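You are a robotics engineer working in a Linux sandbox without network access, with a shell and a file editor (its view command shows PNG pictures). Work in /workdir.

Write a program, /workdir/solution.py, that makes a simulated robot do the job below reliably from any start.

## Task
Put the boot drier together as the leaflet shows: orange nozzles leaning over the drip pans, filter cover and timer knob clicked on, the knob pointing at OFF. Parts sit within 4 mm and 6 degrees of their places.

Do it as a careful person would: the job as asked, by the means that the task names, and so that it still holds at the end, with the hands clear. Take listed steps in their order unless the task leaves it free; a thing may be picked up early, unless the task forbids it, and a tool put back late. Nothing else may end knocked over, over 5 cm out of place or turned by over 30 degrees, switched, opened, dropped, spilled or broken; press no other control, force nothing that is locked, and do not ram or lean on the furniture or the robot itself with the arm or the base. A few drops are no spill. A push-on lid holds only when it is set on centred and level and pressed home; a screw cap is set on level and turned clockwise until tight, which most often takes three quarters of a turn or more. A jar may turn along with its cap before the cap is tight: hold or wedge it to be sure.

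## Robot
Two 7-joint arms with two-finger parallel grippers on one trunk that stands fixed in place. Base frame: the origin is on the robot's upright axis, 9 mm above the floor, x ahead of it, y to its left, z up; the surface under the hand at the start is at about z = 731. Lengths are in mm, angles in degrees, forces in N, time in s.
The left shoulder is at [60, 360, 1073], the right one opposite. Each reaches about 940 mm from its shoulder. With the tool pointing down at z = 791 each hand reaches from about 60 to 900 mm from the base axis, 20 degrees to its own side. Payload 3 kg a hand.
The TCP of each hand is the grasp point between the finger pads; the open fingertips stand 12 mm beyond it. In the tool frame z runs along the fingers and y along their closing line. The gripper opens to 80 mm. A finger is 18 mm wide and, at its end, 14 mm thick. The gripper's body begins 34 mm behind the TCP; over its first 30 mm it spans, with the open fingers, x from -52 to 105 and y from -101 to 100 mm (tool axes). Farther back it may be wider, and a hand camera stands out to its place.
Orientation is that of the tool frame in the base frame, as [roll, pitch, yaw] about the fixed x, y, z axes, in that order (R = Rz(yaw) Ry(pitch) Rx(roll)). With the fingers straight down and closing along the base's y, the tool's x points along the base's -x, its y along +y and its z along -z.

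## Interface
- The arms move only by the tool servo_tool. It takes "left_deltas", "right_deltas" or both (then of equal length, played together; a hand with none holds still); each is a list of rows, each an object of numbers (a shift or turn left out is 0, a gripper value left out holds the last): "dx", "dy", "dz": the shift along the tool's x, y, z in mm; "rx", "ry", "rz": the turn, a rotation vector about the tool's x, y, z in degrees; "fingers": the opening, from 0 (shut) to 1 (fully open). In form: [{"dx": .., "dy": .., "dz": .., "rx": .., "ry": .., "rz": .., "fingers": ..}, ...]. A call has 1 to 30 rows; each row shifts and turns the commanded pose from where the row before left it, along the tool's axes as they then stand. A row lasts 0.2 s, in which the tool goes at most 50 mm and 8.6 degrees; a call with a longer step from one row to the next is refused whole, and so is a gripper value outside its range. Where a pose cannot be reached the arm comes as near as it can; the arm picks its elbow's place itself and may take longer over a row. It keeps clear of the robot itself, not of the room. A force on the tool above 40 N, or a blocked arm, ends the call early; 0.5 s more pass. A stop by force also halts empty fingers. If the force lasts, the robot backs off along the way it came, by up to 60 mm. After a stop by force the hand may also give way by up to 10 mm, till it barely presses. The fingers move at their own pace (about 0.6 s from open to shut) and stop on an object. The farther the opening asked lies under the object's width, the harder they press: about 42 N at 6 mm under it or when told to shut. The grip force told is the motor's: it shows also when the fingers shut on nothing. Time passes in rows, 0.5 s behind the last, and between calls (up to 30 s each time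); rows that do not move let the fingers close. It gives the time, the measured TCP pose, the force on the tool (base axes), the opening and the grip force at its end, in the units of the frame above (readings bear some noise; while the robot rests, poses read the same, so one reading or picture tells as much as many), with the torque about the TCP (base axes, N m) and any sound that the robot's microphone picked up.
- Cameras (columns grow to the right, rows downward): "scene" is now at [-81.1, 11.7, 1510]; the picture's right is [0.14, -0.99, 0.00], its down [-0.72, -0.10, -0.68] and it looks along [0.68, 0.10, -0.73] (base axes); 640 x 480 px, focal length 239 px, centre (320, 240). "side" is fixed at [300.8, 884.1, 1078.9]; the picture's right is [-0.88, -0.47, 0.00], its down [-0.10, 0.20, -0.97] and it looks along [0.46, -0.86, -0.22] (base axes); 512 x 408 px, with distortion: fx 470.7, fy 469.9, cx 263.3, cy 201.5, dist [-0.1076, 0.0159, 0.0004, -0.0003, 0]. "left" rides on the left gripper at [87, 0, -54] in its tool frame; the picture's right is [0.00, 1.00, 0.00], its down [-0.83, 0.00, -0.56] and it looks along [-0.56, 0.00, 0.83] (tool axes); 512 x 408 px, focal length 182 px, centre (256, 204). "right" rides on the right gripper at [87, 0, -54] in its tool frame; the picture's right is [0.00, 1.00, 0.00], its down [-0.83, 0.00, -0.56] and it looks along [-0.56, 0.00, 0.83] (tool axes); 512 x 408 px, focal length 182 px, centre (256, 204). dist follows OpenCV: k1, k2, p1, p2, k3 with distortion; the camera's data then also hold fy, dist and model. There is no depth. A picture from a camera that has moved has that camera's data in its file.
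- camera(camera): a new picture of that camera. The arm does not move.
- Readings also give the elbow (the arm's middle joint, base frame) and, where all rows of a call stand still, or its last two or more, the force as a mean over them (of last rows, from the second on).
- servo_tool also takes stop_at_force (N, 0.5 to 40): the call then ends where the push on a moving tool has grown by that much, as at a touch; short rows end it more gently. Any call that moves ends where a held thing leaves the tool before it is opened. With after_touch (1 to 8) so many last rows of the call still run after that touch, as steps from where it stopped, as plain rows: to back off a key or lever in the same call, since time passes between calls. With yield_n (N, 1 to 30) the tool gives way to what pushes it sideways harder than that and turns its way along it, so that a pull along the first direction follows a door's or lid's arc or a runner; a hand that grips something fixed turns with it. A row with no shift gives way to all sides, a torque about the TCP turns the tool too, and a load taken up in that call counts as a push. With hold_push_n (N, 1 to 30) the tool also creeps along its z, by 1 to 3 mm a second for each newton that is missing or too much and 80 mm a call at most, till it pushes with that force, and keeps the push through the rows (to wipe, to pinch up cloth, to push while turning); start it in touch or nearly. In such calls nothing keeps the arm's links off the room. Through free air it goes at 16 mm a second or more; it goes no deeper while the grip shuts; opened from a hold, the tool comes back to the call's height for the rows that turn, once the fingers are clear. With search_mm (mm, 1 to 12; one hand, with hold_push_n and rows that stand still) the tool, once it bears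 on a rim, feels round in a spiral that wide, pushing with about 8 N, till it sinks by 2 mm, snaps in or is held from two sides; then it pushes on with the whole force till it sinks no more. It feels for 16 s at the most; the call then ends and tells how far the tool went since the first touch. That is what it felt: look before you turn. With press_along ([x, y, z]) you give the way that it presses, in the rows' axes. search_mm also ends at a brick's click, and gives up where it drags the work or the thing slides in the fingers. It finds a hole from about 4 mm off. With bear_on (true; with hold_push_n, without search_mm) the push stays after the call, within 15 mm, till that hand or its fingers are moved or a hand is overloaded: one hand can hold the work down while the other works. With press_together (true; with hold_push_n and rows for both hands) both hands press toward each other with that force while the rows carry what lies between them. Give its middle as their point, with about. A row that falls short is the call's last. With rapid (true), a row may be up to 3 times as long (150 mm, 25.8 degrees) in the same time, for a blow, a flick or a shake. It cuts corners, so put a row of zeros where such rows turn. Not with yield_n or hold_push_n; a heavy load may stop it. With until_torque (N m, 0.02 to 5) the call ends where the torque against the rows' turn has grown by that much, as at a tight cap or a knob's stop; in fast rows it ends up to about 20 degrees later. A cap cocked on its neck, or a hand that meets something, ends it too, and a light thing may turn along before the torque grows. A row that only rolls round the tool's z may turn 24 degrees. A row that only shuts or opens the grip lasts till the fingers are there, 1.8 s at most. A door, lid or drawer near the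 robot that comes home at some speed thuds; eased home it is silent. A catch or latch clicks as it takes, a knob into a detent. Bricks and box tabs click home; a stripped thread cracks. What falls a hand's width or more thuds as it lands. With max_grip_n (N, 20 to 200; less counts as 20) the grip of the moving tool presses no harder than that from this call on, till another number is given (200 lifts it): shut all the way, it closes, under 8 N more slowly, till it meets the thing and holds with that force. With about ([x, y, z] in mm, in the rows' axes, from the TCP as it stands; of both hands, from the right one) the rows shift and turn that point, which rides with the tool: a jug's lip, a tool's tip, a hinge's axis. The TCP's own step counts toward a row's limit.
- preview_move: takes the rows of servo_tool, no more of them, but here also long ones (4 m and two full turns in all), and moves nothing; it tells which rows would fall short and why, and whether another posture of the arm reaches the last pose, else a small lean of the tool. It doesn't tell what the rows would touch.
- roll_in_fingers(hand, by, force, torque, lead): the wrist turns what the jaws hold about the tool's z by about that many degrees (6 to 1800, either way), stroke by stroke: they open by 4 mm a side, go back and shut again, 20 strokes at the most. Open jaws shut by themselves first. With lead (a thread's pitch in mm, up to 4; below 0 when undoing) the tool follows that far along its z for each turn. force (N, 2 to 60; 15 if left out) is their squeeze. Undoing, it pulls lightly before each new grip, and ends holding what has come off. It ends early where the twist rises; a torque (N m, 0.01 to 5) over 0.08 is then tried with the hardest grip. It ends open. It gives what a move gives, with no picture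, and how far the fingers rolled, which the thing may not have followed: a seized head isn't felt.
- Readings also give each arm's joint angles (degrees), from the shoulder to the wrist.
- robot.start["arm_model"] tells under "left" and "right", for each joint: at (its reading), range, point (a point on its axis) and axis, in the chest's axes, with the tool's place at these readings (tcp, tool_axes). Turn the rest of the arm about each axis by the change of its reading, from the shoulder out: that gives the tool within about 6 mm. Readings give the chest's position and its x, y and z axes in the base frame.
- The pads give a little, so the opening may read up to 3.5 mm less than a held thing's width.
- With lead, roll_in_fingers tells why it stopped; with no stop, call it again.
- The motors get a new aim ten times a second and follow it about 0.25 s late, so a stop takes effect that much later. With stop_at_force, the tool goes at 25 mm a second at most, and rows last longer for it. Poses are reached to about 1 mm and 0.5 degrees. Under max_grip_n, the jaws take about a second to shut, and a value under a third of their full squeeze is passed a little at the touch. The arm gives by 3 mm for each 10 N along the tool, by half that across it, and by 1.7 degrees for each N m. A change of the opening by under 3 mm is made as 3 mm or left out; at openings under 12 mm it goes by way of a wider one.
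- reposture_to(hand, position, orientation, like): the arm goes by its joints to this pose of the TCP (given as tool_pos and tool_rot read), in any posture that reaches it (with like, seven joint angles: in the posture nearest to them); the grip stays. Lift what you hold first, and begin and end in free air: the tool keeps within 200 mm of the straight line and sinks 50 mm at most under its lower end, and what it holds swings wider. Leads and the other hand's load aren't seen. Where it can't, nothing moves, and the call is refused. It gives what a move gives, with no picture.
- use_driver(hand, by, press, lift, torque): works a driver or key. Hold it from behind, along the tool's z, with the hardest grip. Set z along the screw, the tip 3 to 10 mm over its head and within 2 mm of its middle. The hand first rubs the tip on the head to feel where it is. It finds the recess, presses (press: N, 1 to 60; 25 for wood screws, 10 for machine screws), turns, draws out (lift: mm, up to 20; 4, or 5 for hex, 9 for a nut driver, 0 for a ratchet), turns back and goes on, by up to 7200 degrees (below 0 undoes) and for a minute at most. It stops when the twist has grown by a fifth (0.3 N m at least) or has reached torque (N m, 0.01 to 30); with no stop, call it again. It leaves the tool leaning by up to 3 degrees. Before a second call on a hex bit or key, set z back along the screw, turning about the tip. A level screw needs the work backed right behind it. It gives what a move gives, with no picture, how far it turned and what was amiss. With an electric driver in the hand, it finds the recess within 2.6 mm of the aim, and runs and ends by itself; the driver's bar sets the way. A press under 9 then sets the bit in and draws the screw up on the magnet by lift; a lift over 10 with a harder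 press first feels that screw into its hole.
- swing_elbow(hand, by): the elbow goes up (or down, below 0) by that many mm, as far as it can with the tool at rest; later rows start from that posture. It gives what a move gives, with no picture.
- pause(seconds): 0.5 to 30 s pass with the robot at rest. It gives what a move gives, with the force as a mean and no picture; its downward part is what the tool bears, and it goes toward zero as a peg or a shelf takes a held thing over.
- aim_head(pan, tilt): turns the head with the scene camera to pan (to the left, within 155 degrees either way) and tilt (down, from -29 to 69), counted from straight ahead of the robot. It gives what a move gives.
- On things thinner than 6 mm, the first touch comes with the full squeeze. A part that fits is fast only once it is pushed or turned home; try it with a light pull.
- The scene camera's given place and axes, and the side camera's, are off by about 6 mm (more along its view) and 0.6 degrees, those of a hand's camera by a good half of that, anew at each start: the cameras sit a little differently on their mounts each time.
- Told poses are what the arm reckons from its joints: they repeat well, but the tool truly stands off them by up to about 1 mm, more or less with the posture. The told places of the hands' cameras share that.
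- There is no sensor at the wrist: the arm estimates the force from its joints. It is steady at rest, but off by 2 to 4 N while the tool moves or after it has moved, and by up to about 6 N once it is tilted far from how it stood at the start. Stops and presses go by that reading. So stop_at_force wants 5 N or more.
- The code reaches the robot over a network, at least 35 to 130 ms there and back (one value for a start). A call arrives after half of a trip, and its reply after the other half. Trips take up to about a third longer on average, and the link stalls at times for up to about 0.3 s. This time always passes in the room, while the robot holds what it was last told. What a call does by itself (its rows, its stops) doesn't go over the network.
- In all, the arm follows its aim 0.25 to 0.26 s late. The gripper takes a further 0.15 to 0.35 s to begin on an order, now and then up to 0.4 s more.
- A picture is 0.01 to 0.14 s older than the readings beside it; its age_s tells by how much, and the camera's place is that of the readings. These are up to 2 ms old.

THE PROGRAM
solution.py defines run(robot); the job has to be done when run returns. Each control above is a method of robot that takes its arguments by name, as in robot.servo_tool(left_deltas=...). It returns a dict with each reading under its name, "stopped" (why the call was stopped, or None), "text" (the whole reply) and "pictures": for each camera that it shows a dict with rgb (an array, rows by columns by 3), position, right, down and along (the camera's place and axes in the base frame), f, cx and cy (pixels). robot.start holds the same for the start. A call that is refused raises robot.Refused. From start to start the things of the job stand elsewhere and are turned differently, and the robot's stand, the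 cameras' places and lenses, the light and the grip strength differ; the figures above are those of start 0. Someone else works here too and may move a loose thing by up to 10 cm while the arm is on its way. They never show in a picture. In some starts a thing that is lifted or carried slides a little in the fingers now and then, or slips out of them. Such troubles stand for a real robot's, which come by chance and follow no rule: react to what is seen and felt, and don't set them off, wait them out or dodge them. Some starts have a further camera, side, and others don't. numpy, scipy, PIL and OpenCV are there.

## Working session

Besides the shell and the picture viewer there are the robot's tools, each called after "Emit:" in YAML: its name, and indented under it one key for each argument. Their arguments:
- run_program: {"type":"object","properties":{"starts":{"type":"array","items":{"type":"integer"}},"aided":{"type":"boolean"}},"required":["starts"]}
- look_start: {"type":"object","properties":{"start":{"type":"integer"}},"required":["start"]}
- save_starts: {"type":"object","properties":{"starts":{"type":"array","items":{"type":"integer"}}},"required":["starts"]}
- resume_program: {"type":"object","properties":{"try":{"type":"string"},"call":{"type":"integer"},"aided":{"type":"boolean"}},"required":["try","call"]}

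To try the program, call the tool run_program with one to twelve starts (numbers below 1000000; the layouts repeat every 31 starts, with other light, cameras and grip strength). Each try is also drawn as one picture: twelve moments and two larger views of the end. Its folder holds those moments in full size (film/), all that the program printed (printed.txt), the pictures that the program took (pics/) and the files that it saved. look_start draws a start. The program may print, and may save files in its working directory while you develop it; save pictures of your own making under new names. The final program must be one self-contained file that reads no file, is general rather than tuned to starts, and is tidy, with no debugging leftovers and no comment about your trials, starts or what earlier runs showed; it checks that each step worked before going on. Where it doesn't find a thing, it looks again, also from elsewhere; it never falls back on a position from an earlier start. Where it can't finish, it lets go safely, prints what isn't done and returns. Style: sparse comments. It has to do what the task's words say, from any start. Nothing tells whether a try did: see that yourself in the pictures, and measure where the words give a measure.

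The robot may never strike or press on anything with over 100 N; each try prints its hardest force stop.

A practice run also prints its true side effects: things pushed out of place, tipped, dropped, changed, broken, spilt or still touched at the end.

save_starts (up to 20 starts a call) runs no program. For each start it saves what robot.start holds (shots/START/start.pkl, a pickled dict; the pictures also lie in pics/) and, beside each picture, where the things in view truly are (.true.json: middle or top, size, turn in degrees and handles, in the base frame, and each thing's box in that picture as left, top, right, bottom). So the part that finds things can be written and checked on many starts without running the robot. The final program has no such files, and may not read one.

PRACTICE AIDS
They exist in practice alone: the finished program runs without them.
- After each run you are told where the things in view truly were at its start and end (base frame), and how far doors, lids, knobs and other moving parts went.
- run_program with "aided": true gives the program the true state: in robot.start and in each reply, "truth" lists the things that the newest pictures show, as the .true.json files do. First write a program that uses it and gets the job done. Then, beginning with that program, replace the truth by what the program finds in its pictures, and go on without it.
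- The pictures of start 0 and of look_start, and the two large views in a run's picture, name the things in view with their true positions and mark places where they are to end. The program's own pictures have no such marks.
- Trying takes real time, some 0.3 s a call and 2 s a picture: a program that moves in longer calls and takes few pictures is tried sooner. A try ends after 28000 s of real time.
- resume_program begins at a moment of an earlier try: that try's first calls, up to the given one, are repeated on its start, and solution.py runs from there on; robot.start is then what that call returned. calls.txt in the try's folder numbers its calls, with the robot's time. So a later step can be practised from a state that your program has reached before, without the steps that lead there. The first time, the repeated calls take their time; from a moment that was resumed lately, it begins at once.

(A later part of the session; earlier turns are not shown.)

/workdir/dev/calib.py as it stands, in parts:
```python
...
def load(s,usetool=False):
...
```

```bash
cd /workdir && cat src/10_geometry.py src/20_shapes.py src/30_fit.py
```

```text
"""Assembles the boot drier: finds the parts by fitting their shapes to the hand cameras'
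pictures, then picks, places and checks them in the leaflet's order."""
import itertools

import cv2
import numpy as np
from scipy import ndimage
from scipy.spatial import ConvexHull
from scipy.spatial.transform import Rotation

X, Y, Z = np.eye(3)
HANDS = ("left", "right")


# ---------------------------------------------------------------- geometry

def pose(rot=np.eye(3), at=(0, 0, 0)):
    out = np.eye(4)
    out[:3, :3], out[:3, 3] = rot, at
    return out


def shift(by):
    return pose(at=by)


def turn(vector, about=(0, 0, 0)):
    """A turn by a rotation vector in degrees about a point."""
    rot = cv2.Rodrigues(np.radians(np.asarray(vector, float)))[0]
    return pose(rot, about - rot @ about)


def turn_of(frame):
    return Rotation.from_matrix(frame[:3, :3]).as_rotvec(degrees=True)


def inv(frame):
    return pose(frame[:3, :3].T, -frame[:3, :3].T @ frame[:3, 3])


def apply(frame, points):
    return np.asarray(points) @ frame[:3, :3].T + frame[:3, 3]


def norm(vectors):
    return np.linalg.norm(vectors, axis=-1)


def unit(vectors):
    return vectors / np.maximum(norm(vectors)[..., None], 1e-9)


def angle(a, b):
    return np.degrees(np.arccos(np.clip(unit(a) @ unit(b), -1, 1)))


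def heading(vector):
    return np.degrees(np.arctan2(vector[1], vector[0]))


def wrap(degrees):
    return (degrees + 180) % 360 - 180


def oblong(width, depth, radius=0.0, at=(0, 0)):
    """Outline of a rectangle with rounded corners."""
    arc = np.radians([0, 30, 60, 90] if radius else [45])
    corner = np.c_[width / 2 - radius * (1 - np.cos(arc)), depth / 2 - radius * (1 - np.sin(arc))]
    return np.vstack([corner * sign for sign in itertools.product((1, -1), repeat=2)]) + at


def disc(diameter, at=(0, 0)):
    arc = np.radians(np.arange(0, 360, 12))
    return np.c_[np.cos(arc), np.sin(arc)] * diameter / 2 + at


def prism(outline, *heights):
    return np.vstack([np.c_[outline, np.full(len(outline), z)] for z in heights])


def block(xs, ys, zs):
    return np.array(list(itertools.product(xs, ys, zs)), float)


class Convex:
    """A convex hull: its planes, and sample points along its edges."""

    def __init__(self, points):
        hull = ConvexHull(points)
        self.corners = points[hull.vertices]
        self.planes = np.unique(hull.equations.round(5), axis=0)
        rows = []
        for i, k in itertools.product(range(len(hull.simplices)), range(3)):
            j = hull.neighbors[i, k]
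            one, other = hull.equations[[i, j], :3]
            if i < j and one @ other < 0.99999:
                a, b = points[np.delete(hull.simplices[i], k)]
                count = max(1, round(norm(b - a) / 2))
                rows += [[a + (b - a) * (m + 0.5) / count, (b - a) / count, one, other] for m in range(count)]
        self.edges = np.array(rows)

    def span(self, origin, rays):
        slope = rays @ self.planes[:, :3].T + 1e-12
        reach = -(self.planes[:, :3] @ origin + self.planes[:, 3]) / slope
        return np.where(slope < 0, reach, 0).max(1), np.where(slope > 0, reach, np.inf).min(1)

    def distance(self, points):
        return (points @ self.planes[:, :3].T + self.planes[:, 3]).max(1)


class Solid:
    """A painted convex piece, perhaps hollow. Only the edges of crisp pieces are measured."""

    def __init__(self, paint, points, hollow=None, crisp=True):
        self.paint, self.crisp = paint, crisp
        self.outer = Convex(points)
        self.inner = None if hollow is None else Convex(hollow)
        self.centre = (points.min(0) + points.max(0)) / 2
        self.radius = norm(points - self.centre).max()
        self.edges = self.outer.edges
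        if self.inner:
            rim = self.inner.edges[self.outer.distance(self.inner.edges[:, 0]) > -0.01].copy()
            rim[:, 2:, :2] *= -1
            self.edges = np.concatenate([self.edges, rim])

    def hit(self, origin, rays):
        near, far = self.outer.span(origin, rays)
        if self.inner:
            enter, leave = self.inner.span(origin, rays)
            near = np.where((enter < near + 0.01) & (leave > near), leave + 0.01, near)
        return np.where(near < far, near, np.inf)


class Shape:
    """A rigid thing made of solids, in its own frame."""

    def __init__(self, solids):
        self.solids = solids
        self.corners = np.vstack([s.outer.corners for s in solids])
        self.low, self.high = self.corners.min(0), self.corners.max(0)
        self.centre = (self.low + self.high) / 2
        self.radius = norm(self.corners - self.centre).max()
        crisp = [s for s in solids if s.crisp]
        self.edges = np.concatenate([s.edges for s in crisp] or [np.zeros((0, 4, 3))])
        self.edge_paint = np.array([s.paint for s in crisp for _ in s.edges], int)

    def cast(self, origin, rays):
        """Distance and paint at which each ray meets the shape."""
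        depth, paint = np.full(len(rays), np.inf), np.zeros(len(rays), int)
        for solid in self.solids:
            which = passing(solid.centre - origin, solid.radius, rays)
            if len(which):
                found = solid.hit(origin, rays[which])
                nearer = found < depth[which]
                depth[which[nearer]], paint[which[nearer]] = found[nearer], solid.paint
        return depth, paint


def passing(centre, radius, rays):
    """Indices of the rays from the origin that pass through a ball."""
    beyond = centre @ centre - radius ** 2
    return np.flatnonzero(rays @ centre > (np.sqrt(beyond) if beyond > 0 else -np.inf))


# ---------------------------------------------------------------- the kit and the hand

TABLE, DARK, GREY, WHITE, ORANGE, BLUE, BROWN, VAGUE = range(8)
DECK = 55.0


def vents(paint, count, pitch, size, centre):
    return [Solid(paint, block(*np.c_[-np.array(size), size] / 2) + centre + np.multiply(pitch, i - (count - 1) / 2))
            for i in range(count)]


def tube(width, depth, height):
    return Shape([Solid(DARK, prism(oblong(width, depth, 3), 0, height),
                        prism(oblong(width - 6, depth - 6), 0, height))])


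BOOT_PORTS, GLOVE_PORTS = [(-110, 48), (110, 48)], [(-38, 56), (38, 56)]
PAN_BEDS = [(-108, -38), (108, -38)]
FILTER_BED, CEDAR_CUP, SPINDLE = (-30, -40), (0, 10), (40, -46)

UNIT = Shape(
    [Solid(GREY, np.vstack([prism(oblong(284, 164, 6), 3, DECK - 3), prism(oblong(278, 158, 3), 0, DECK)])),
     Solid(DARK, prism(oblong(58, 38, 3, FILTER_BED), DECK, DECK + 10),
           prism(oblong(52, 32, 0, FILTER_BED), DECK, DECK + 10)),
     Solid(DARK, prism(disc(34, CEDAR_CUP), DECK, DECK + 10), prism(disc(28, CEDAR_CUP), DECK, DECK + 10)),
     Solid(VAGUE, prism(disc(6, SPINDLE), DECK, DECK + 10), crisp=False)]
    + [Solid(DARK, prism(oblong(26, 36, 0, at), DECK, DECK + 16)) for at in BOOT_PORTS]
    + [Solid(DARK, prism(oblong(22, 18, 0, at), DECK, DECK + 14)) for at in GLOVE_PORTS]
    + [Solid(VAGUE, prism(oblong(63, 73, 5, at), DECK, DECK + 5), prism(oblong(56, 66, 2, at), DECK, DECK + 5),
             crisp=False) for at in PAN_BEDS])
FILTER = Shape([Solid(WHITE, prism(oblong(50, 30), 0, 22))])
COVER = Shape([Solid(DARK, prism(oblong(64, 44, 3), 0, 26), prism(oblong(59, 39), 0, 26)),
               Solid(DARK, prism(oblong(64, 44), 26, 28))] + vents(GREY, 9, (6, 0, 0), (3, 34, 0.2), (0, 0, 28.1)))
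KNOB = Shape([Solid(ORANGE, np.vstack([prism(disc(30), 0, 18), prism(disc(27), 20)])),
              Solid(WHITE, block((-1.5, 1.5), (2, 13), (20, 20.2)))])
CEDAR = Shape([Solid(BROWN, prism(disc(26), 0, 26))])
PAN = Shape([Solid(DARK, prism(oblong(54, 64, 4), 0, 18), prism(oblong(49, 59), 2, 18))])
GLOVE_DUCT, BOOT_DUCT = tube(30, 26, 55), tube(34, 44, 95)
BLADE = [(15, 25), (25, 50), (23, 78), (20.5, 84), (15, 89), (8, 91.3), (0, 92)]
PADDLE = Shape([Solid(BLUE, prism(oblong(22, 18), 0, 14)), Solid(BLUE, prism(oblong(30, 26), 14, 25)),
                Solid(BLUE, np.vstack([block((-x, x), (-8, 8), [z]) for x, z in BLADE]))])
HORN = [(17, 22, 40), (17, -22, 40), (16, 17, 48), (13, -24, 90), (13, -41, 90), (13, -49, 82)]
NOZZLE = Shape([Solid(ORANGE, prism(oblong(26, 36), 0, 16)), Solid(ORANGE, prism(oblong(34, 44), 16, 40)),
                Solid(ORANGE, np.vstack([block((-x, x), [y], [z]) for x, y, z in HORN]))])

FINGER = Shape([Solid(DARK, block((-8.8, 8.8), (1.5, 10.5), (-6, 12))),
                Solid(VAGUE, block((-9, 9), (-2, 1.5), (-6.2, 12.2)), crisp=False),
                Solid(GREY, block((-8.8, 8.8), (10.5, 14), (-6, 12)), crisp=False),
                Solid(GREY, np.vstack([block((-8.8, 8.8), (10.5, 14), [-6]), block((-10, 10), (18, 26), [-21])]),
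                      crisp=False),
                Solid(VAGUE, np.vstack([block((-9.5, 9.5), (14, 15.5), (12.5, -6)),
                                        block((-11, 11), [28], [-21])]), crisp=False),
                Solid(VAGUE, block((-11.5, 11.5), (9, 28), (-36, -21)), crisp=False)])
PALM = Shape([Solid(VAGUE, block((-21, 21), (-105, 105), (-100, -33)), crisp=False)])


# ---------------------------------------------------------------- fitting shapes to pictures

TABLE_RGB = np.array([170, 160, 110], np.float32)
FREE = 50.0
ON_TABLE = (FREE, FREE, 0.4, 0.1, 0.1, FREE)


def contrast_table():
    """For each paint against each other, the colour weights that are larger on the first."""
    table = np.zeros((VAGUE + 1, VAGUE + 1, 3))
    light, warm, cool = np.ones(3), np.array([1, -1.2, -0.5]), np.array([-1.2, -0.5, 1])
    pairs = {(TABLE, DARK): light, (GREY, DARK): light, (WHITE, DARK): light,
             (ORANGE, DARK): (1, 0, -0.6), (BROWN, DARK): (1, 0, -0.5), (BLUE, DARK): (-0.8, 0, 1),
             (GREY, TABLE): (-0.5, -0.25, 1), (WHITE, TABLE): (-0.35, -0.2, 1),
             (ORANGE, BLUE): (1, 0, -1), (BROWN, BLUE): (1, 0, -1)}
    for ground in (TABLE, GREY, WHITE):
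        pairs.update({(ORANGE, ground): warm, (BROWN, ground): warm, (BLUE, ground): cool})
    for (a, b), weights in pairs.items():
        table[a, b] = unit(np.array(weights, float))
        table[b, a] = -table[a, b]
    return table


CONTRAST = contrast_table()


class Body:
    """A shape at a pose: in the base frame, or in the tool's frame while a hand holds it."""

    def __init__(self, shape, frame, hand=None):
        self.shape, self.frame, self.hand = shape, frame, hand

    @property
    def centre(self):
        return apply(self.frame, self.shape.centre)


class View:
    """A hand camera's picture, with the tool's pose and the fingers as they stood."""

    def __init__(self, hand, picture, tool, mount, opening):
        self.hand, self.frame, self.mount = hand, tool, mount
        self.focal, self.middle = picture["f"], np.array([picture["cx"], picture["cy"]]) - 0.5
        self.rgb = balanced(picture["rgb"])
        side = shift(Y * opening / 2)
        self.fingers = [Body(FINGER, side, hand), Body(FINGER, turn(180 * Z) @ side, hand)]
        self.gripper = self.fingers + [Body(PALM, pose(), hand)]

    @property
    def camera(self):
        return self.frame @ self.mount.frame

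    def seen(self, body):
        """The body's pose in the camera's frame."""
        return inv(self.mount.frame if body.hand else self.camera) @ body.frame

    def pixels(self, points):
        return self.middle + self.focal * points[..., :2] / np.maximum(points[..., 2:], 1.0)

    def rays(self, pixels):
        return unit(np.c_[(pixels - self.middle) / self.focal, np.ones(len(pixels))])

    def within(self, pixels, margin=3):
        return ((pixels > margin) & (pixels < np.array(self.rgb.shape[1::-1]) - 1 - margin)).all(-1)

    def cast(self, pixels, bodies):
        """Distance and paint that the bodies and the gripper should show at the pixels."""
        rays = self.rays(pixels)
        depth, paint = np.full(len(rays), np.inf), np.full(len(rays), TABLE)
        for body in [b for b in bodies if b.hand in (None, self.hand)] + self.gripper:
            seen = self.seen(body)
            which = passing(apply(seen, body.shape.centre), body.shape.radius, rays)
            if len(which):
                found, colour = body.shape.cast(inv(seen)[:3, 3], rays[which] @ seen[:3, :3])
                nearer = found < depth[which]
                depth[which[nearer]], paint[which[nearer]] = found[nearer], colour[nearer]
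        return depth, paint

    def outline(self, body):
        """The body's contours: points in its frame, their pixels, outward normals, paints and lengths."""
        seen, edges = self.seen(body), body.shape.edges
        sight = edges[:, 0] - inv(seen)[:3, 3]
        which = np.flatnonzero((sight * edges[:, 2]).sum(1) * (sight * edges[:, 3]).sum(1) < 0)
        points, steps, one, other = edges[which].transpose(1, 0, 2) @ seen[:3, :3].T
        points = points + seen[:3, 3]
        pixels = self.pixels(points)
        along = self.pixels(points + steps) - pixels
        normals = unit(along)[:, ::-1] * (1, -1)
        normals *= np.sign(((self.pixels(points + 0.1 * (one + other)) - pixels) * normals).sum(1))[:, None]
        keep = self.within(pixels) & (points[:, 2] > 20)
        return (edges[which[keep], 0], pixels[keep], normals[keep], body.shape.edge_paint[which[keep]],
                norm(along[keep]))


def balanced(rgb):
    """The picture scaled so that the table has its usual colour."""
    rgb = rgb.astype(np.float32)
    some = rgb[:300:4, ::4].reshape(-1, 3)
    red, green, blue = some.T
    wood = (green > 70) & (blue < 0.93 * green) & (blue > 0.4 * green) & (abs(red / (green + 1) - 1.05) < 0.17)
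    return rgb * (TABLE_RGB / np.median(some[wood], axis=0)) if wood.sum() > 200 else rgb


def sample(image, pixels):
    pixels = pixels.astype(np.float32)
    return cv2.remap(image, pixels[..., 0], pixels[..., 1], cv2.INTER_LINEAR, borderMode=cv2.BORDER_REPLICATE)


class Trace:
    """Where a picture shows a body's visible contours, sought within some pixels of where they should be."""

    def __init__(self, view, body, scene, reach):
        self.view, self.body = view, body
        points, pixels, normals, paint, length = view.outline(body)
        probes = pixels + np.array([0, -0.7, 1.0, 2.2])[:, None, None] * normals
        depth, shown = (a.reshape(4, -1) for a in view.cast(probes.reshape(-1, 2), scene))
        weights = CONTRAST[paint, shown[2]]
        keep = ((depth[0] > norm(apply(view.seen(body), points)) - 2) & (shown[1] == paint)
                & (shown[2] == shown[3]) & weights.any(1))
        self.points, self.normals, self.length = points[keep], normals[keep], length[keep]
        self.found, self.weight = pixels[keep], np.zeros(keep.sum())
        if keep.any():
            self.seek(weights[keep], reach)

    def seek(self, weights, reach):
        steps = np.arange(-reach - 1.25, reach + 1.3, 0.5)
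        line = self.found[:, None] + steps[:, None] * self.normals[:, None]
        aside = (self.normals[:, ::-1] * (1, -1))[:, None]
        colours = sum(sample(self.view.rgb, line + k * aside) for k in (-1, 0, 1)) / 3
        level = (colours * weights[:, None]).sum(2)
        fall, steps = level[:, :-3] - level[:, 3:], steps[:-3] + 0.75
        inner = fall[:, 1:-1]
        peaks = np.where((inner >= fall[:, :-2]) & (inner > fall[:, 2:]), np.maximum(inner, 0), 0)
        best = (peaks * np.exp(-0.5 * (steps[1:-1] / reach) ** 2)).argmax(1)
        rows = np.arange(len(best))
        before, peak, after = (fall[rows, best + k] for k in range(3))
        fine = np.clip(0.25 * (after - before) / np.maximum(2 * peak - before - after, 1e-3), -0.5, 0.5)
        self.found = self.found + (steps[best + 1] + fine)[:, None] * self.normals
        inside, outside = sample(self.view.rgb, self.found[:, None] + [[-1.5], [1.5]] * self.normals[:, None]).transpose(1, 0, 2)
        share = (inside - outside) * weights
        self.bleed = np.clip((share * (outside - inside) / (outside + inside + 1)).sum(1) / np.maximum(share.sum(1), 5), -1, 1)
        self.weight = np.clip((peaks[rows, best] - 5) / 15, 0, 1) * self.length

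    def misfit(self):
        """Each point's miss in pixels, its place in the base frame, and the miss's gradient there."""
        view, camera = self.view, self.view.camera
        points = apply(view.seen(self.body), self.points)
        miss = ((view.pixels(points) - self.found) * self.normals).sum(1)
        depth = np.maximum(points[:, 2:], 1.0)
        slope = np.c_[self.normals, -(self.normals * points[:, :2] / depth).sum(1)] * view.focal / depth
        return miss, apply(camera, points), slope @ camera[:3, :3].T


class Unknown:
    """Lets a thing's frame shift and turn about a pivot, as far as the spreads (mm, degrees) make likely."""

    def __init__(self, thing, spread, pivot=None):
        self.thing, self.start, self.spread = thing, thing.frame, np.array(spread, float)
        self.pivot = thing.frame[:3, 3] if pivot is None else np.array(pivot, float)
        self.change = np.zeros(6)

    def step(self, by):
        self.change += by
        self.thing.frame = shift(self.change[:3]) @ turn(self.change[3:], self.pivot) @ self.start

    def jacobian(self, trace, points, slope):
        view, body = trace.view, trace.body
        if self.thing is body:
            sign, parent = 1, view.frame if body.hand else pose()
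        elif self.thing is view.mount:
            sign, parent = -1, view.frame
        elif self.thing is view and not body.hand:
            sign, parent = -1, pose()
        else:
            return None
        arm = points - apply(parent, self.pivot + self.change[:3])
        return sign * np.c_[slope @ parent[:3, :3], np.radians(np.cross(arm, slope) @ parent[:3, :3])]


def fit(views, bodies, unknowns, scene, reaches=(6, 3, 2)):
    """Moves the unknowns till the bodies' contours lie on the pictures' edges. Returns the last traces."""
    prior = np.concatenate([u.spread for u in unknowns]) ** -2
    for reach in reaches:
        traces = [Trace(view, body, scene, reach) for view in views
                  for body in bodies + (view.fingers if any(u.thing is view.mount for u in unknowns) else [])]
        for width in (0.6 * reach, 0.35 * reach, 0.2 * reach):
            normal = np.diag(prior)
            pull = -prior * np.concatenate([u.change for u in unknowns])
            for trace in traces:
                miss, points, slope = trace.misfit()
                blocks = {i: u.jacobian(trace, points, slope) for i, u in enumerate(unknowns)}
                used = [i for i in blocks if blocks[i] is not None]
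                if used and len(miss):
                    columns = np.concatenate([np.arange(6) + 6 * i for i in used])
                    jacobian = np.hstack([blocks[i] for i in used])
                    weighted = jacobian.T * (trace.weight / (1 + (miss / width) ** 2))
                    normal[np.ix_(columns, columns)] += weighted @ jacobian
                    pull[columns] -= weighted @ miss
            for unknown, by in zip(unknowns, np.linalg.solve(normal, pull).reshape(-1, 6)):
                unknown.step(by)
    return traces


def support(traces, body):
    """The share of the body's visible contour that lies on edges, and that contour's length in pixels."""
    mine = [t for t in traces if t.body is body]
    total = sum(t.length.sum() for t in mine)
    good = sum(np.minimum(3 * t.weight, t.length)[abs(t.misfit()[0]) < 1].sum() for t in mine)
    return good / max(total, 1.0), total
```

```bash
cd /workdir && cat dev/par.json && cat dev/shapefit.py && cat dev/calib.py && cat dev/base0.py
```

```text
{"deck": 52.479717686149925, "fbx": -29.86770185997702, "fby": -42.06538404552721, "ccx": 0.00688981398094766, "ccy": 7.892201773933166, "fh": 10.12702330184305, "ch": 10.50828034122544, "uw": 283.99990790895447, "ul": 164.00006716485055, "ur": 5.519109064716371, "fw": 57.548880138016, "fl": 37.813387102690186, "fr": 4.029705836661943, "fiw": 47.87054123575231, "fil": 29.69105969369934, "co": 33.87988902334503, "ci": 24.947693305959437, "bw": 27.780933182572632, "bl": 37.753711820921076, "bx": 109.84511249403201, "by": 47.80723113929893, "bh": 17.04258340838735, "gw": 23.773427491742098, "gl": 19.735993509235392, "gx": 37.956513834516144, "gy": 53.78841860387662, "gh": 15.07153847439302, "aw": 49.999952566640545, "al": 30.000030683637256, "ah": 21.999797364995253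, "vw": 64.00001909633978, "vl": 43.99992603495346, "vh": 28.000255570042604, "vr": 4.275642190863185, "vsw": 2.244028719841341, "vsl": 31.92007890011323, "vsp": 6.013763609155044, "kh": 20.000106149838842, "kd": 30.000025211163464, "kd2": 30.031833514075807, "kmw": 1.2240251810179283, "km0": 2.004997822748487, "km1": 12.789632885076612, "cd": 26.000068635469663, "cdh": 26.000024063404364, "pw": 53.99975177528042, "pl": 63.9998618862243, "pr": 5.109918655227431, "ph": 17.999600654091648, "gdw": 30.00005436068691, "gdl": 26.000105939343154, "gdr": 4.152111743745372, "gdh": 55.00014342074664, "bdw": 34.000102036187045, "bdl": 44.00008006638666, "bdr": 3.909852413804709, "bdh": 95.00013511986609, "paz1": 15.655422605389418, "paz2": 26.82750303682886, "bl0": 15.821905179268779, "bl1": 24.960944893411128, "bl1z": 47.363902593027284, "bl2": 23.124771672973434, "bl3": 20.46648554848169, "bl4z": 89.08253595719626, "bl5z": 91.2028900557968, "bl6z": 91.2326575404793, "paw": 23.76962821424471, "pal": 20.101444302624436, "pacw": 29.99997643931823, "pacl": 26.000007947116806, "blt": 8.324956817816055, "nz1": 18.03959292202038, "nz2": 41.18971140655567, "hr": 2.2981783885663765, "h0x": 16.27588891045881, "h0y": 19.876260297321043, "h0z": 39.02258437515925, "h1x": 17.378395301897754, "h1y": -19.930685396556683, "h2x": 13.752454885010339, "h2y": -24.758316669188243, "h2z": 87.13530786459982, "h3y": -40.02938317650356, "h4x": 14.41612013103959, "h4y": -45.59538784303061, "h4z": 82.25686586590545, "h5x": 16.934987937587128, "h5y": 19.95762818233009, "h5z": 38.170207597077905, "nw": 27.888124481796478, "nl": 37.99869248549981, "ncw": 33.99993957289074, "ncl": 43.99992894960981, "nsw": 18.55463548669362, "nsl": 2.379410821638368, "nsy": -31.936879848252186, "nsp": 4.3425861188425, "tx": 9.705282142302522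, "ty": 9.971826876099517, "tz0": -6.333501525045196, "tz1": 9.05088602283154, "uw0": 281.5422416666712, "ul0": 164.53661065241548, "uw1": 283.72547303959277, "ul1": 163.77409166004304, "uch": 3.4524989002370963, "uw2": 277.24306592584594, "ul2": 157.085979553335}import sys,json,os; sys.path.insert(0,'dev')
import core,calib
from calib import *
from scipy.spatial import cKDTree
PAR=json.load(open('dev/par.json')) if os.path.exists('dev/par.json') else {}
DEF={}
def P(n,d): DEF[n]=d; return PAR.setdefault(n,float(d))
def spec():
    D=P('deck',55); S={}
    fb=(P('fbx',-30),P('fby',-40)); cc=(P('ccx',0),P('ccy',10)); fh=P('fh',10); ch=P('ch',10)
    ur=P('ur',4)
    body=np.vstack([prism(oblong(P('uw0',284),P('ul0',164),ur),0),prism(oblong(P('uw1',283),P('ul1',163),ur),D-P('uch',3)),prism(oblong(P('uw2',277),P('ul2',157),ur),D)])
    S['drier unit']=[(GREY,body,None,1),(DARK,prism(oblong(P('fw',58),P('fl',38),P('fr',3),fb),D,D+fh),prism(oblong(P('fiw',52),P('fil',32),0,fb),D,D+fh),1),
      (DARK,prism(disc(P('co',34),cc),D,D+ch),prism(disc(P('ci',28),cc),D,D+ch),1),(VAGUE,prism(disc(6,(40,-46)),D,D+10),None,0)]
    for s in(-1,1):
        S['drier unit']+=[(DARK,prism(oblong(P('bw',26),P('bl',36),0,(s*P('bx',110),P('by',48))),D,D+P('bh',16)),None,1),(DARK,prism(oblong(P('gw',22),P('gl',18),0,(s*P('gx',38),P('gy',56))),D,D+P('gh',14)),None,1),
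          (VAGUE,prism(oblong(63,73,5,(s*110,-38)),D,D+5),prism(oblong(56,66,2,(s*110,-38)),D,D+5),0)]
    S['air filter']=[(WHITE,prism(oblong(P('aw',50),P('al',30)),0,P('ah',22)),None,1)]
    w,l,h=P('vw',64),P('vl',44),P('vh',28)
    S['filter cover']=[(DARK,prism(oblong(w,l,P('vr',3)),0,h-2),None,1),(DARK,prism(oblong(w,l),h-2,h),None,1)]+[(GREY,prism(oblong(P('vsw',3),P('vsl',34),0,(i*P('vsp',6),0)),h,h+.2),None,1) for i in range(-4,5)]
    h=P('kh',20)
    S['timer knob']=[(ORANGE,np.vstack([prism(disc(P('kd',30)),0,h-2),prism(disc(P('kd2',27)),h)]),None,1),(WHITE,block((-P('kmw',1.5),P('kmw',1.5)),(P('km0',2),P('km1',13)),(h,h+.2)),None,1)]
    S['cedar block']=[(BROWN,prism(disc(P('cd',26)),0,P('cdh',26)),None,1)]
    S['drip pan']=[(DARK,prism(oblong(P('pw',54),P('pl',64),P('pr',4)),0,P('ph',18)),None,1)]
    S['glove duct']=[(DARK,prism(oblong(P('gdw',30),P('gdl',26),P('gdr',3)),0,P('gdh',55)),None,1)]
    S['boot duct']=[(DARK,prism(oblong(P('bdw',34),P('bdl',44),P('bdr',3)),0,P('bdh',95)),None,1)]
    z1,z2=P('paz1',14),P('paz2',25)
    BL=[(P('bl0',15),z2),(P('bl1',25),P('bl1z',50)),(P('bl2',23),76),(P('bl3',20.5),84),(15,P('bl4z',89)),(8,P('bl5z',91.3)),(0.01,P('bl6z',92))]
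    S['glove paddle']=[(BLUE,prism(oblong(P('paw',22),P('pal',18)),0,z1),None,1),(BLUE,prism(oblong(P('pacw',30),P('pacl',26)),z1,z2),None,1),(BLUE,np.vstack([block((-x,x),(-P('blt',8),P('blt',8)),[z]) for x,z in BL]),None,1)]
    z1,z2=P('nz1',16),P('nz2',40)
    def ring(x,y,z,r): return [[sx*(x-r+r*np.cos(e)),y+r*np.sin(e)*np.cos(a),z+r*np.sin(e)*np.sin(a)] for sx in(-1,1) for e in np.radians([20,55,90]) for a in np.radians(np.arange(0,360,30))]
    r=P('hr',4)
    horn=np.array(ring(P('h0x',17),P('h0y',18),P('h0z',39),r)+ring(P('h1x',17),P('h1y',-18),40,r)+ring(P('h2x',13),P('h2y',-25),P('h2z',86),r)+ring(P('h2x',13),P('h3y',-39),P('h2z',86),r)+ring(P('h4x',13),P('h4y',-45),P('h4z',80),r))
    S['boot nozzle']=[(ORANGE,prism(oblong(P('nw',26),P('nl',36)),0,z1),None,1),(ORANGE,prism(oblong(P('ncw',34),P('ncl',44)),z1,z2),None,1),(ORANGE,horn,None,1)]
    S['boot nozzle']+=[(DARK,prism(oblong(P('nsw',18),P('nsl',2.2),0,(0,P('nsy',-32)+i*P('nsp',4.3))),PAR['h2z']+r,PAR['h2z']+r+.2),None,1) for i in(-1,0,1)]
    a,y1,z0,z1=P('tx',8.8),P('ty',10.5),P('tz0',-6),P('tz1',12)
    S['finger']=[(DARK,block((-a,a),(1.5,y1),(z0,z1)),None,1),(VAGUE,block((-a-.2,a+.2),(-2,1.5),(z0-.2,z1+.2)),None,0),(GREY,block((-a,a),(y1,14.5),(z0,z1)),None,0),
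       (GREY,np.vstack([block((-a,a),(y1,14),[z0]),block((-10,10),(18,26),[-21])]),None,0),(VAGUE,np.vstack([block((-9.5,9.5),(14.5,15.5),(12.5,-6)),block((-11,11),[28],[-21])]),None,0),(VAGUE,block((-11.5,11.5),(9,28),(-36,-21)),None,0)]
    return S
FIX='uw ul aw al ah vw vl vh kh kd cd cdh pw pl ph gdw gdl gdh bdw bdl bdh ncw ncl pacw pacl'.split()
ALL=dict(SH,finger=FINGER)
def build():
    S=spec(); names=list(DEF); dS={}
    for n in names:
        PAR[n]+=.01; dS[n]=spec(); PAR[n]-=.01
    for k,sol in S.items():
        sh=ALL[k]; sh.__init__([Solid(p,o,i,bool(c)) for p,o,i,c in sol]); D=[]
        for j,s in enumerate(sh.solids):
            if not s.crisp: continue
            no=len(s.outer.edges)
            for w,E in((1,s.edges[:no]),(2,s.edges[no:])):
                if not len(E): continue
                V=sol[j][w]; dV=np.stack([(dS[n][k][j][w]-V)/.01 for n in names],-1)
                for p,st,_,_ in E:
                    u=unit(st); t=(V-p)@u; on=np.flatnonzero(norm(V-p-t[:,None]*u)<1e-5); a,b=on[t[on].argmin()],on[t[on].argmax()]
                    D.append((dV[a]*t[b]-dV[b]*t[a])/(t[b]-t[a]))
        sh.D=np.array(D); sh.tree=cKDTree(sh.edges[:,0])
    return names
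if __name__=='__main__':
    names=build(); runs=[]
    for s in(10,12,14,16):
        scene,mounts,views=load(s)
        for v in views: v.fingers=[]
        um=[Unknown(m,(3,3,3,.4,.4,.4)) for m in mounts.values()]
        fit(views,[b for b in scene if b.name in('boot duct','glove duct','drip pan','air filter')],um,scene,(10,6,4,3))
        runs.append((s,scene,views,um+[Unknown(b,(.7,.7,.4,.1,.1,.7)) for b in scene]+[Unknown(v,(.4,.4,.4,.08,.08,.08)) for v in views]))
    G=['f','k1','bleed','bevel']+['bias%d'%i for i in range(1,7)]; g=np.zeros(len(G)); g[2:4]=.4,.8; n=len(names)+len(G)
    for reach in eval(sys.argv[1]):
        TR=[[Trace(v,b,scene,reach) for v in views for b in scene+(v.gripper[:2] if len(sys.argv)>2 else []) if norm(v.seen(b)[:3,3])<330 and not(s==10 and v.part=='cedar block' and getattr(b,'name','')=='cedar block')] for s,scene,views,U in runs]
        A=np.diag([1e6 if k in FIX else 1/3.**2 for k in names]+([1e6,1e6,1,1]+[1e6]*6)); bb=-np.diag(A)*np.r_[[PAR[k]-DEF[k] for k in names],g]; back=[]
        for (s,scene,views,U),tr in zip(runs,TR):
            pr=np.concatenate([u.spread for u in U])**-2; m=len(pr); N=np.diag(np.r_[pr,np.zeros(n)]); pull=np.r_[-pr*np.concatenate([u.change for u in U]),np.zeros(n)]
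            for t in tr:
                if not len(t.points): continue
                miss,pts,sl=t.misfit(); bl={i:u.jacobian(t,pts,sl) for i,u in enumerate(U)}; used=[i for i in bl if bl[i] is not None]
                idx=t.body.shape.tree.query(t.points)[1]; Rb=(t.view.camera@t.view.seen(t.body))[:3,:3]
                E=t.body.shape.edges[idx]; mid=unit(E[:,2]+E[:,3]); bev=-((sl@Rb)*mid).sum(1)*(1/np.maximum((mid*E[:,2]).sum(1),.6)-1)*np.isin(t.body.shape.edge_paint[idx],[t.body.shape.solids[0].paint]+([DARK] if t.body.shape is UNIT else []))
                q=t.found-t.view.middle; rad=(q*t.normals).sum(1)
                JG=np.c_[rad/182.5,rad*(q**2).sum(1)/182.5**2*.01,-t.bleed,bev,np.eye(7)[t.body.shape.edge_paint[idx]][:,1:]]
                t.paint=t.body.shape.edge_paint[idx]; miss=miss+JG@g; t.miss=t.raw=miss
                J=np.hstack([bl[i] for i in used]+[np.einsum('ij,ijk->ik',sl@Rb,t.body.shape.D[idx]),JG]); c=np.r_[np.concatenate([np.arange(6)+6*i for i in used]),m+np.arange(n)]
                Wj=J.T*(t.weight/(1+(miss/(.3*reach))**2)); N[np.ix_(c,c)]+=Wj@J; pull[c]-=Wj@miss
            K=np.linalg.solve(N[:m,:m],np.c_[N[:m,m:],pull[:m]]); A+=N[m:,m:]-N[m:,:m]@K[:,:-1]; bb+=pull[m:]-N[m:,:m]@K[:,-1]; back.append(K)
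        d=np.linalg.solve(A,bb)
        for k,x in zip(names,d): PAR[k]+=x
        g+=d[len(names):]
        for (s,scene,views,U),K in zip(runs,back):
            for u,by in zip(U,(K[:,-1]-K[:,:-1]@d).reshape(-1,6)): u.step(by)
        build()
    print(' '.join(f'{k}={PAR[k]:.2f}' for k in names)); print(dict(zip(G,g.round(2).tolist())))
    json.dump(PAR,open('dev/par.json','w'))
    for (s,scene,views,U),tr in zip(runs,TR):
        print(s,U[0].change,U[1].change,'view sd',np.std([u.change for u in U[17:]],0))
    for (s,scene,views,U),tr in zip(runs,TR):
        for h in HANDS:
            T=[t for t in tr if t.view.hand==h and len(t.points)]
            if not T: continue
            raw=np.concatenate([t.raw for t in T]);pa=np.concatenate([t.paint for t in T]);w=np.concatenate([t.weight/t.length for t in T])
            print(s,h,'bias',np.array([np.median(raw[(pa==i)&(w>.5)]) for i in range(1,7)]),'mad',np.median(abs(np.concatenate([t.miss for t in T]))).round(3))
    print({k:round(float(np.median(np.abs(np.concatenate([t.miss for tr in TR for t in tr if t.body.shape is sh and len(t.points)])))),2) for k,sh in (ALL if len(sys.argv)>2 else SH).items()})
    pickle.dump([(s,[(b.name,b.frame) for b in scene],[v.frame for v in views],[u.thing.frame for u in U[:2]]) for s,scene,views,U in runs],open('dev/adj.pkl','wb'))
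def restore(s0):
    build()
    for s,bs,vs,ms in pickle.load(open('dev/adj.pkl','rb')):
        if s==s0:
            scene,mounts,views=load(s)
            for b,(n,f) in zip(scene,bs): b.frame=f
            for v,f in zip(views,vs): v.frame=f
            for m,f in zip(mounts.values(),ms): m.frame=f
            return scene,mounts,views
import sys; sys.path.insert(0,'dev')
from core import *
from util import tile,near
import pickle,time
np.set_printoptions(precision=2,suppress=True,linewidth=170)
SH={'drier unit':UNIT,'boot duct':BOOT_DUCT,'glove duct':GLOVE_DUCT,'boot nozzle':NOZZLE,'glove paddle':PADDLE,'drip pan':PAN,'air filter':FILTER,'cedar block':CEDAR,'filter cover':COVER,'timer knob':KNOB}
M0=pose(Rotation.from_euler('xyz',[-34.22,0,90],degrees=True).as_matrix(),[87,0,-54])
def campose(p):
    u,_,v=np.linalg.svd(np.stack([p['right'],p['down'],p['along']],1)); return pose(u@v,p['position'])
def tbody(t):
    sh=SH[t['name']]; b=Body(sh,shift([*t['centre'][:2],t['foot_top_z'][0]])@turn(Z*t['yaw'])@shift(-sh.centre*[1,1,0])); b.name=t['name']; return b
def draw(view,bodies,scene,k=3,crop=None,reach=2):
    im=cv2.resize(np.clip(view.rgb[:,:,::-1],0,255).astype(np.uint8),None,fx=k,fy=k,interpolation=cv2.INTER_CUBIC)
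    for b in bodies:
        pts,px,n,_,_=view.outline(b)
        if not len(px): continue
        vis=view.cast(px,scene)[0]>norm(apply(view.seen(b),pts))-2
        for q in px[vis]: cv2.circle(im,tuple(((q+.5)*k*16-8).astype(int)),14,(0,255,0),-1,cv2.LINE_AA,4)
    if crop is not None:
        px=view.pixels(apply(view.seen(crop),crop.shape.corners)); a=np.maximum(px.min(0)-8,0)*k; b=(px.max(0)+8)*k
        im=im[int(a[1]):int(b[1]),int(a[0]):int(b[0])]
    return im
def load(s,usetool=False):
    import lay
    L=pickle.load(open(f'runs/006_start{s}/log.pkl','rb'))
    scene=[tbody(t) for t in lay.truth(s) if t['name'] in SH]
    if s==10:
        [b for b in scene if b.name=='cedar block'][0].frame[:2,3]=497,184
    mounts={h:Body(None,M0.copy()) for h in HANDS}; views=[]
    for h,r,st in L:
        if r.get('part') in(None,'hand'): continue
        p=r['pictures'][h]; tool=pose(Rotation.from_euler('xyz',st[h+'_tool_rot'],degrees=True).as_matrix(),st[h+'_tool_pos'])
        v=View(h,p,tool if usetool else campose(p)@inv(M0),mounts[h],st[h+'_width']); v.part=r['part']; v.told=tool; v.cam0=campose(p); views.append(v)
    return scene,mounts,views
def adjust(scene,mounts,views):
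    um=[Unknown(m,(3,3,3,.4,.4,.4)) for m in mounts.values()]
    fit(views[::3],[],um,scene,(12,8,4))
    ub=[Unknown(b,(1,1,.4,.1,.1,1)) for b in scene]
    uv=[Unknown(v,(.4,.4,.4,.08,.08,.08)) for v in views]
    tr=fit(views,scene,um+ub+uv,scene,(4,2,1.5))
    return um,ub,uv,tr
if __name__=='__main__':
  for s in(16,14):
    for usetool in(0,1):
        scene,mounts,views=load(s,usetool); t0=time.time()
        um,ub,uv,tr=adjust(scene,mounts,views)
        print(s,usetool,time.time()-t0,[u.change for u in um],'view sd',np.std([u.change for u in uv],0))
        if not usetool:
            for u in ub: print('  ',u.thing.name,u.change,np.array(support(tr,u.thing)))
import numpy as np, pickle, time
from scipy.spatial.transform import Rotation as Rot
CAM=np.array([87.,0,-54]); ALONG=np.array([-0.5622,0,0.827])
def Rz(a): return Rot.from_euler('z',a,degrees=True).as_matrix()
def Ry(a): return Rot.from_euler('y',a,degrees=True).as_matrix()
def Rx(a): return Rot.from_euler('x',a,degrees=True).as_matrix()
DOWN=np.diag([-1.,1,-1])
def ori(yaw,pitch=0): return Rz(yaw)@Ry(-pitch)@DOWN
class Bot:
    def __init__(s,robot):
        s.r=robot; s.last=robot.start; s.log=[]
    def pose(s,h): return np.array(s.last[h+'_tool_pos']),Rot.from_euler('xyz',s.last[h+'_tool_rot'],degrees=True).as_matrix()
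    def move(s,h,p,R,fingers=None,step=40,rstep=8,verbose=False,**kw):
        p0,R0=s.pose(h); p=np.array(p,float)
        rv=Rot.from_matrix(R0.T@R).as_rotvec()
        n=int(max(1,np.ceil(np.linalg.norm(p-p0)/step),np.ceil(np.degrees(np.linalg.norm(rv))/rstep)))
        rows=[]
        for i in range(n):
            Ri=R0@Rot.from_rotvec(rv*i/n).as_matrix(); d=Ri.T@(p-p0)/n; w=np.degrees(rv)/n
            rows.append(dict(zip(['dx','dy','dz','rx','ry','rz'],map(float,[*d,*w]))))
            if fingers is not None: rows[-1]['fingers']=fingers/80
        for i in range(0,n,30):
            s.last=s.r.servo_tool(**{h+'_deltas':rows[i:i+30]},**kw)
            if s.last['stopped']: print('STOP',s.last['stopped']); break
        q,Q=s.pose(h)
        print('move',h,np.round(p,1),'err',np.round(q-p,1),np.round(np.degrees(Rot.from_matrix(Q@R.T).as_rotvec()),2),s.last[h+'_joint angles'],'t',s.last['clock'],'F',s.last[h+'_ft_force'],'w',s.last[h+'_width'],list(s.last['pictures']))
        if verbose: print(s.last['text'])
        return s.last
    def look(s,h,target,dist,yaw,pitch):
        R=ori(yaw,pitch); c=np.array(target)-R@ALONG*dist
        s.move(h,c-R@CAM,R); return s.pic(h)
    def pic(s,h):
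        r=s.r.camera(camera=h); s.log.append((h,dict(r),{k:v for k,v in s.last.items() if k!='pictures'})); return r
    def save(s): pickle.dump(s.log,open('log.pkl','wb'))
```

View /workdir/start0/pics/000_scene.png

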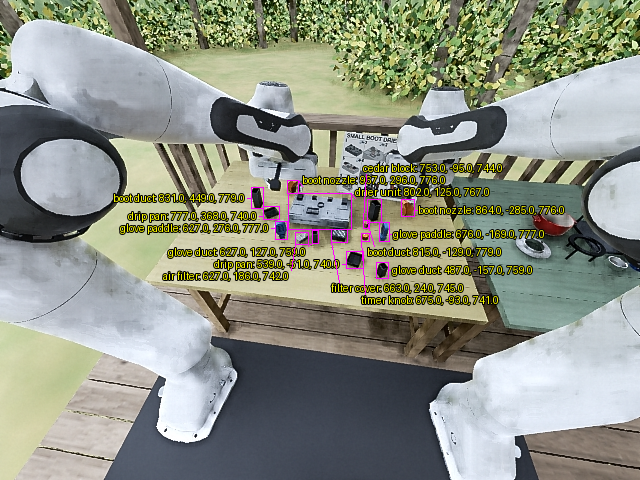

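```bash
cd /workdir && cat dev/lay.py dev/util.py dev/mont.py dev/tab.py; ls shots/0 runs/006_start10 runs/007_start28; python3 -c "
import json
for t in json.load(open('/workdir/shots/0/'+[f for f in __import__('os').listdir('/workdir/shots/0') if f.endswith('json')][0]))[:4]: print(t)
" 2>&1 | head -20
```

```text
import json,glob,pickle,numpy as np,cv2
def truth(s):
    th={}
    for f in glob.glob(f'shots/{s}/pics/*.true.json'):
        for t in json.load(open(f))['things']:
            th[(t['name'],tuple(t['centre']))]=t
    return list(th.values())
col={'drier unit':(128,128,128),'boot duct':(0,0,0),'boot nozzle':(0,128,255),'glove duct':(80,0,80),'glove paddle':(255,0,0),'drip pan':(0,100,0),'air filter':(200,200,0),'cedar block':(40,80,150),'filter cover':(150,0,255),'timer knob':(0,0,255),'leaflet':(200,200,200)}
if __name__=='__main__':
  ims=[]
  for s in range(31):
    k=0.25
    im=np.full((270,400,3),255,np.uint8)
    P=lambda x,y:(int((850-y)*k*16),int((1250-x)*k*16))
    for sy in(360,-360): cv2.circle(im,P(60,sy),int(800*k*16),(220,220,220),1,cv2.LINE_AA,4)
    for t in truth(s):
        a=np.radians(t['yaw']);c,sn=np.cos(a),np.sin(a);w,h=t['size'][0]/2,t['size'][1]/2
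        pts=[P(t['centre'][0]+c*u-sn*v,t['centre'][1]+sn*u+c*v) for u,v in[(-w,-h),(w,-h),(w,h),(-w,h)]]
        cv2.polylines(im,[np.array(pts)],True,col.get(t['name'],(0,255,0)),1,cv2.LINE_AA,4)
        if t['name'] not in col: print(s,t)
        if t['name']=='drier unit': cv2.line(im,pts[0],pts[1],(0,0,255),2,cv2.LINE_AA,4)
    cv2.putText(im,str(s),(5,20),0,0.6,(0,0,0),1);cv2.rectangle(im,(0,0),(399,269),(0,0,0))
    ims.append(im)
  ims.append(ims[0]*0)
  for j in range(2): cv2.imwrite(f'pics/lay{j}.png',np.vstack([np.hstack(ims[16*j+i*4:16*j+i*4+4]) for i in range(4)]))
import numpy as np,cv2,pickle
from scipy.spatial.transform import Rotation as Rot
def proj(p,X):
    d=X-p['position']; z=d@p['along']
    return np.stack([p['cx']+p['f']*(d@p['right'])/z,p['cy']+p['f']*(d@p['down'])/z],-1)
def rectify(p,O,A,B,ra,rb,k=4,grid=10,off=-0.5):
    a=np.arange(ra[0],ra[1],1/k); b=np.arange(rb[0],rb[1],1/k if rb[1]>rb[0] else -1/k)
    X=O+a[None,:,None]*A+b[:,None,None]*B
    uv=(proj(p,X)+off).astype(np.float32)
    im=cv2.remap(np.ascontiguousarray(p['rgb'][:,:,::-1]),uv[...,0],uv[...,1],cv2.INTER_CUBIC)
    o=im.copy()
    for g in range(-400,400,grid):
        if min(ra)<=g<max(ra):
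            i=int(round((g-ra[0])*k)); cv2.line(o,(i,0),(i,9999),(0,0,255) if g%50==0 else (255,255,0))
        if min(rb)<=g<=max(rb):
            i=int(round(abs(g-rb[0])*k)); cv2.line(o,(0,i),(9999,i),(0,0,255) if g%50==0 else (255,255,0))
    im=cv2.addWeighted(im,0.7,o,0.3,0)
    for g in range(-400,400,grid*2):
        if min(ra)<=g<max(ra): cv2.putText(im,str(g),(int((g-ra[0])*k)-8,10),0,0.35,(0,0,255))
        if min(rb)<=g<=max(rb): cv2.putText(im,str(g),(0,int(abs(g-rb[0])*k)+4),0,0.35,(0,0,255))
    return im
def tool(st,h): return np.array(st[h+'_tool_pos']),Rot.from_euler('xyz',st[h+'_tool_rot'],degrees=True).as_matrix()
import glob
def orbit(s,name):
    return [(h,r['pictures'][h],st,r['truth']) for h,r,st in pickle.load(open(f'runs/006_start{s}/log.pkl','rb')) if r.get('part')==name]
def near(truth,name,xy):
    c=[t for t in truth if t['name']==name]
    return min(c,key=lambda t:np.linalg.norm(np.array(t['centre'][:2])-xy[:2])) if c else None
def tile(ims,cols):
    H=max(i.shape[0] for i in ims);W=max(i.shape[1] for i in ims)
    ims=[np.pad(i,((0,H-i.shape[0]),(0,W-i.shape[1]),(0,0))) for i in ims]
    while len(ims)%cols: ims.append(ims[0]*0)
    return np.vstack([np.hstack(ims[i:i+cols]) for i in range(0,len(ims),cols)])
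def facing(p,c,half,px=300):
    d=c-p['position']; D=np.linalg.norm(d); d/=D
    a=np.cross(d,[0,0,1.]); a/=np.linalg.norm(a); b=np.cross(d,a)
    g=np.linspace(-half,half,px); X=c+g[None,:,None]*a+g[:,None,None]*b
    uv=(proj(p,X)-0.5).astype(np.float32)
    return cv2.remap(np.ascontiguousarray(p['rgb'][:,:,::-1]),uv[...,0],uv[...,1],cv2.INTER_CUBIC),dict(position=p['position'],along=d,right=a,down=b,f=(px-1)/2/half*D,cx=px/2-.5,cy=px/2-.5)
import sys,cv2,numpy as np
# mont.py out scale cols flip files...
out,sc,cols,flip=sys.argv[1],float(sys.argv[2]),int(sys.argv[3]),int(sys.argv[4])
ims=[]
for f in sys.argv[5:]:
    crop=None
    if ':' in f: f,c=f.split(':'); crop=list(map(int,c.split(',')))
    i=cv2.imread(f)
    if crop: i=i[crop[1]:crop[3],crop[0]:crop[2]]
    if flip: i=i[::-1,::-1]
    i=cv2.resize(i,None,fx=sc,fy=sc,interpolation=cv2.INTER_CUBIC if sc>1 else cv2.INTER_AREA)
    cv2.putText(i,f.split('/')[-1],(3,12),0,0.4,(0,0,255),1); ims.append(i)
H=max(i.shape[0] for i in ims);W=max(i.shape[1] for i in ims)
ims=[np.pad(i,((0,H-i.shape[0]),(0,W-i.shape[1]),(0,0))) for i in ims]
while len(ims)%cols: ims.append(ims[0]*0)
cv2.imwrite(out,np.vstack([np.hstack(ims[i:i+cols]) for i in range(0,len(ims),cols)]))
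import json,glob,pickle
for s in range(31):
    th={}
    for f in glob.glob(f'shots/{s}/pics/*.true.json'):
        for t in json.load(open(f))['things']:
            th[(t['name'],tuple(t['centre']))]=t
    d=pickle.load(open(f'shots/{s}/start.pkl','rb'))
    print('==',s,list(d['pictures']),d['left_tool_pos'],d['right_tool_pos'],d['head pan, tilt'],[p['f'] for p in d['pictures'].values()],len(th))
    for k in sorted(th):
        t=th[k]
        if s<4 or k[0] in('drier unit','leaflet'): print('   ',t['name'],t['centre'],t['size'],t['yaw'],t['tilt'],t['foot_top_z'],{a:b for a,b in t.items() if a not in('name','centre','size','yaw','tilt','foot_top_z','box')})
runs/006_start10:
calls.txt
film
film.png
log.pkl
pics
printed.txt
solution.py

runs/007_start28:
calls.txt
film
film.png
log.txt
pics
printed.txt
solution.py

shots/0:
pics
start.pkl
Traceback (most recent call last):
  File "<string>", line 3, in <module>
    for t in json.load(open('/workdir/shots/0/'+[f for f in __import__('os').listdir('/workdir/shots/0') if f.endswith('json')][0]))[:4]: print(t)
                                                ~~~~~~~~~~~~~~~~~~~~~~~~~~~~~~~~~~~~~~~~~~~~~~~~~~~~~~~~~~~~~~~~~~~~~~~~~~~~~~~^^^
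IndexError: list index out of range
```

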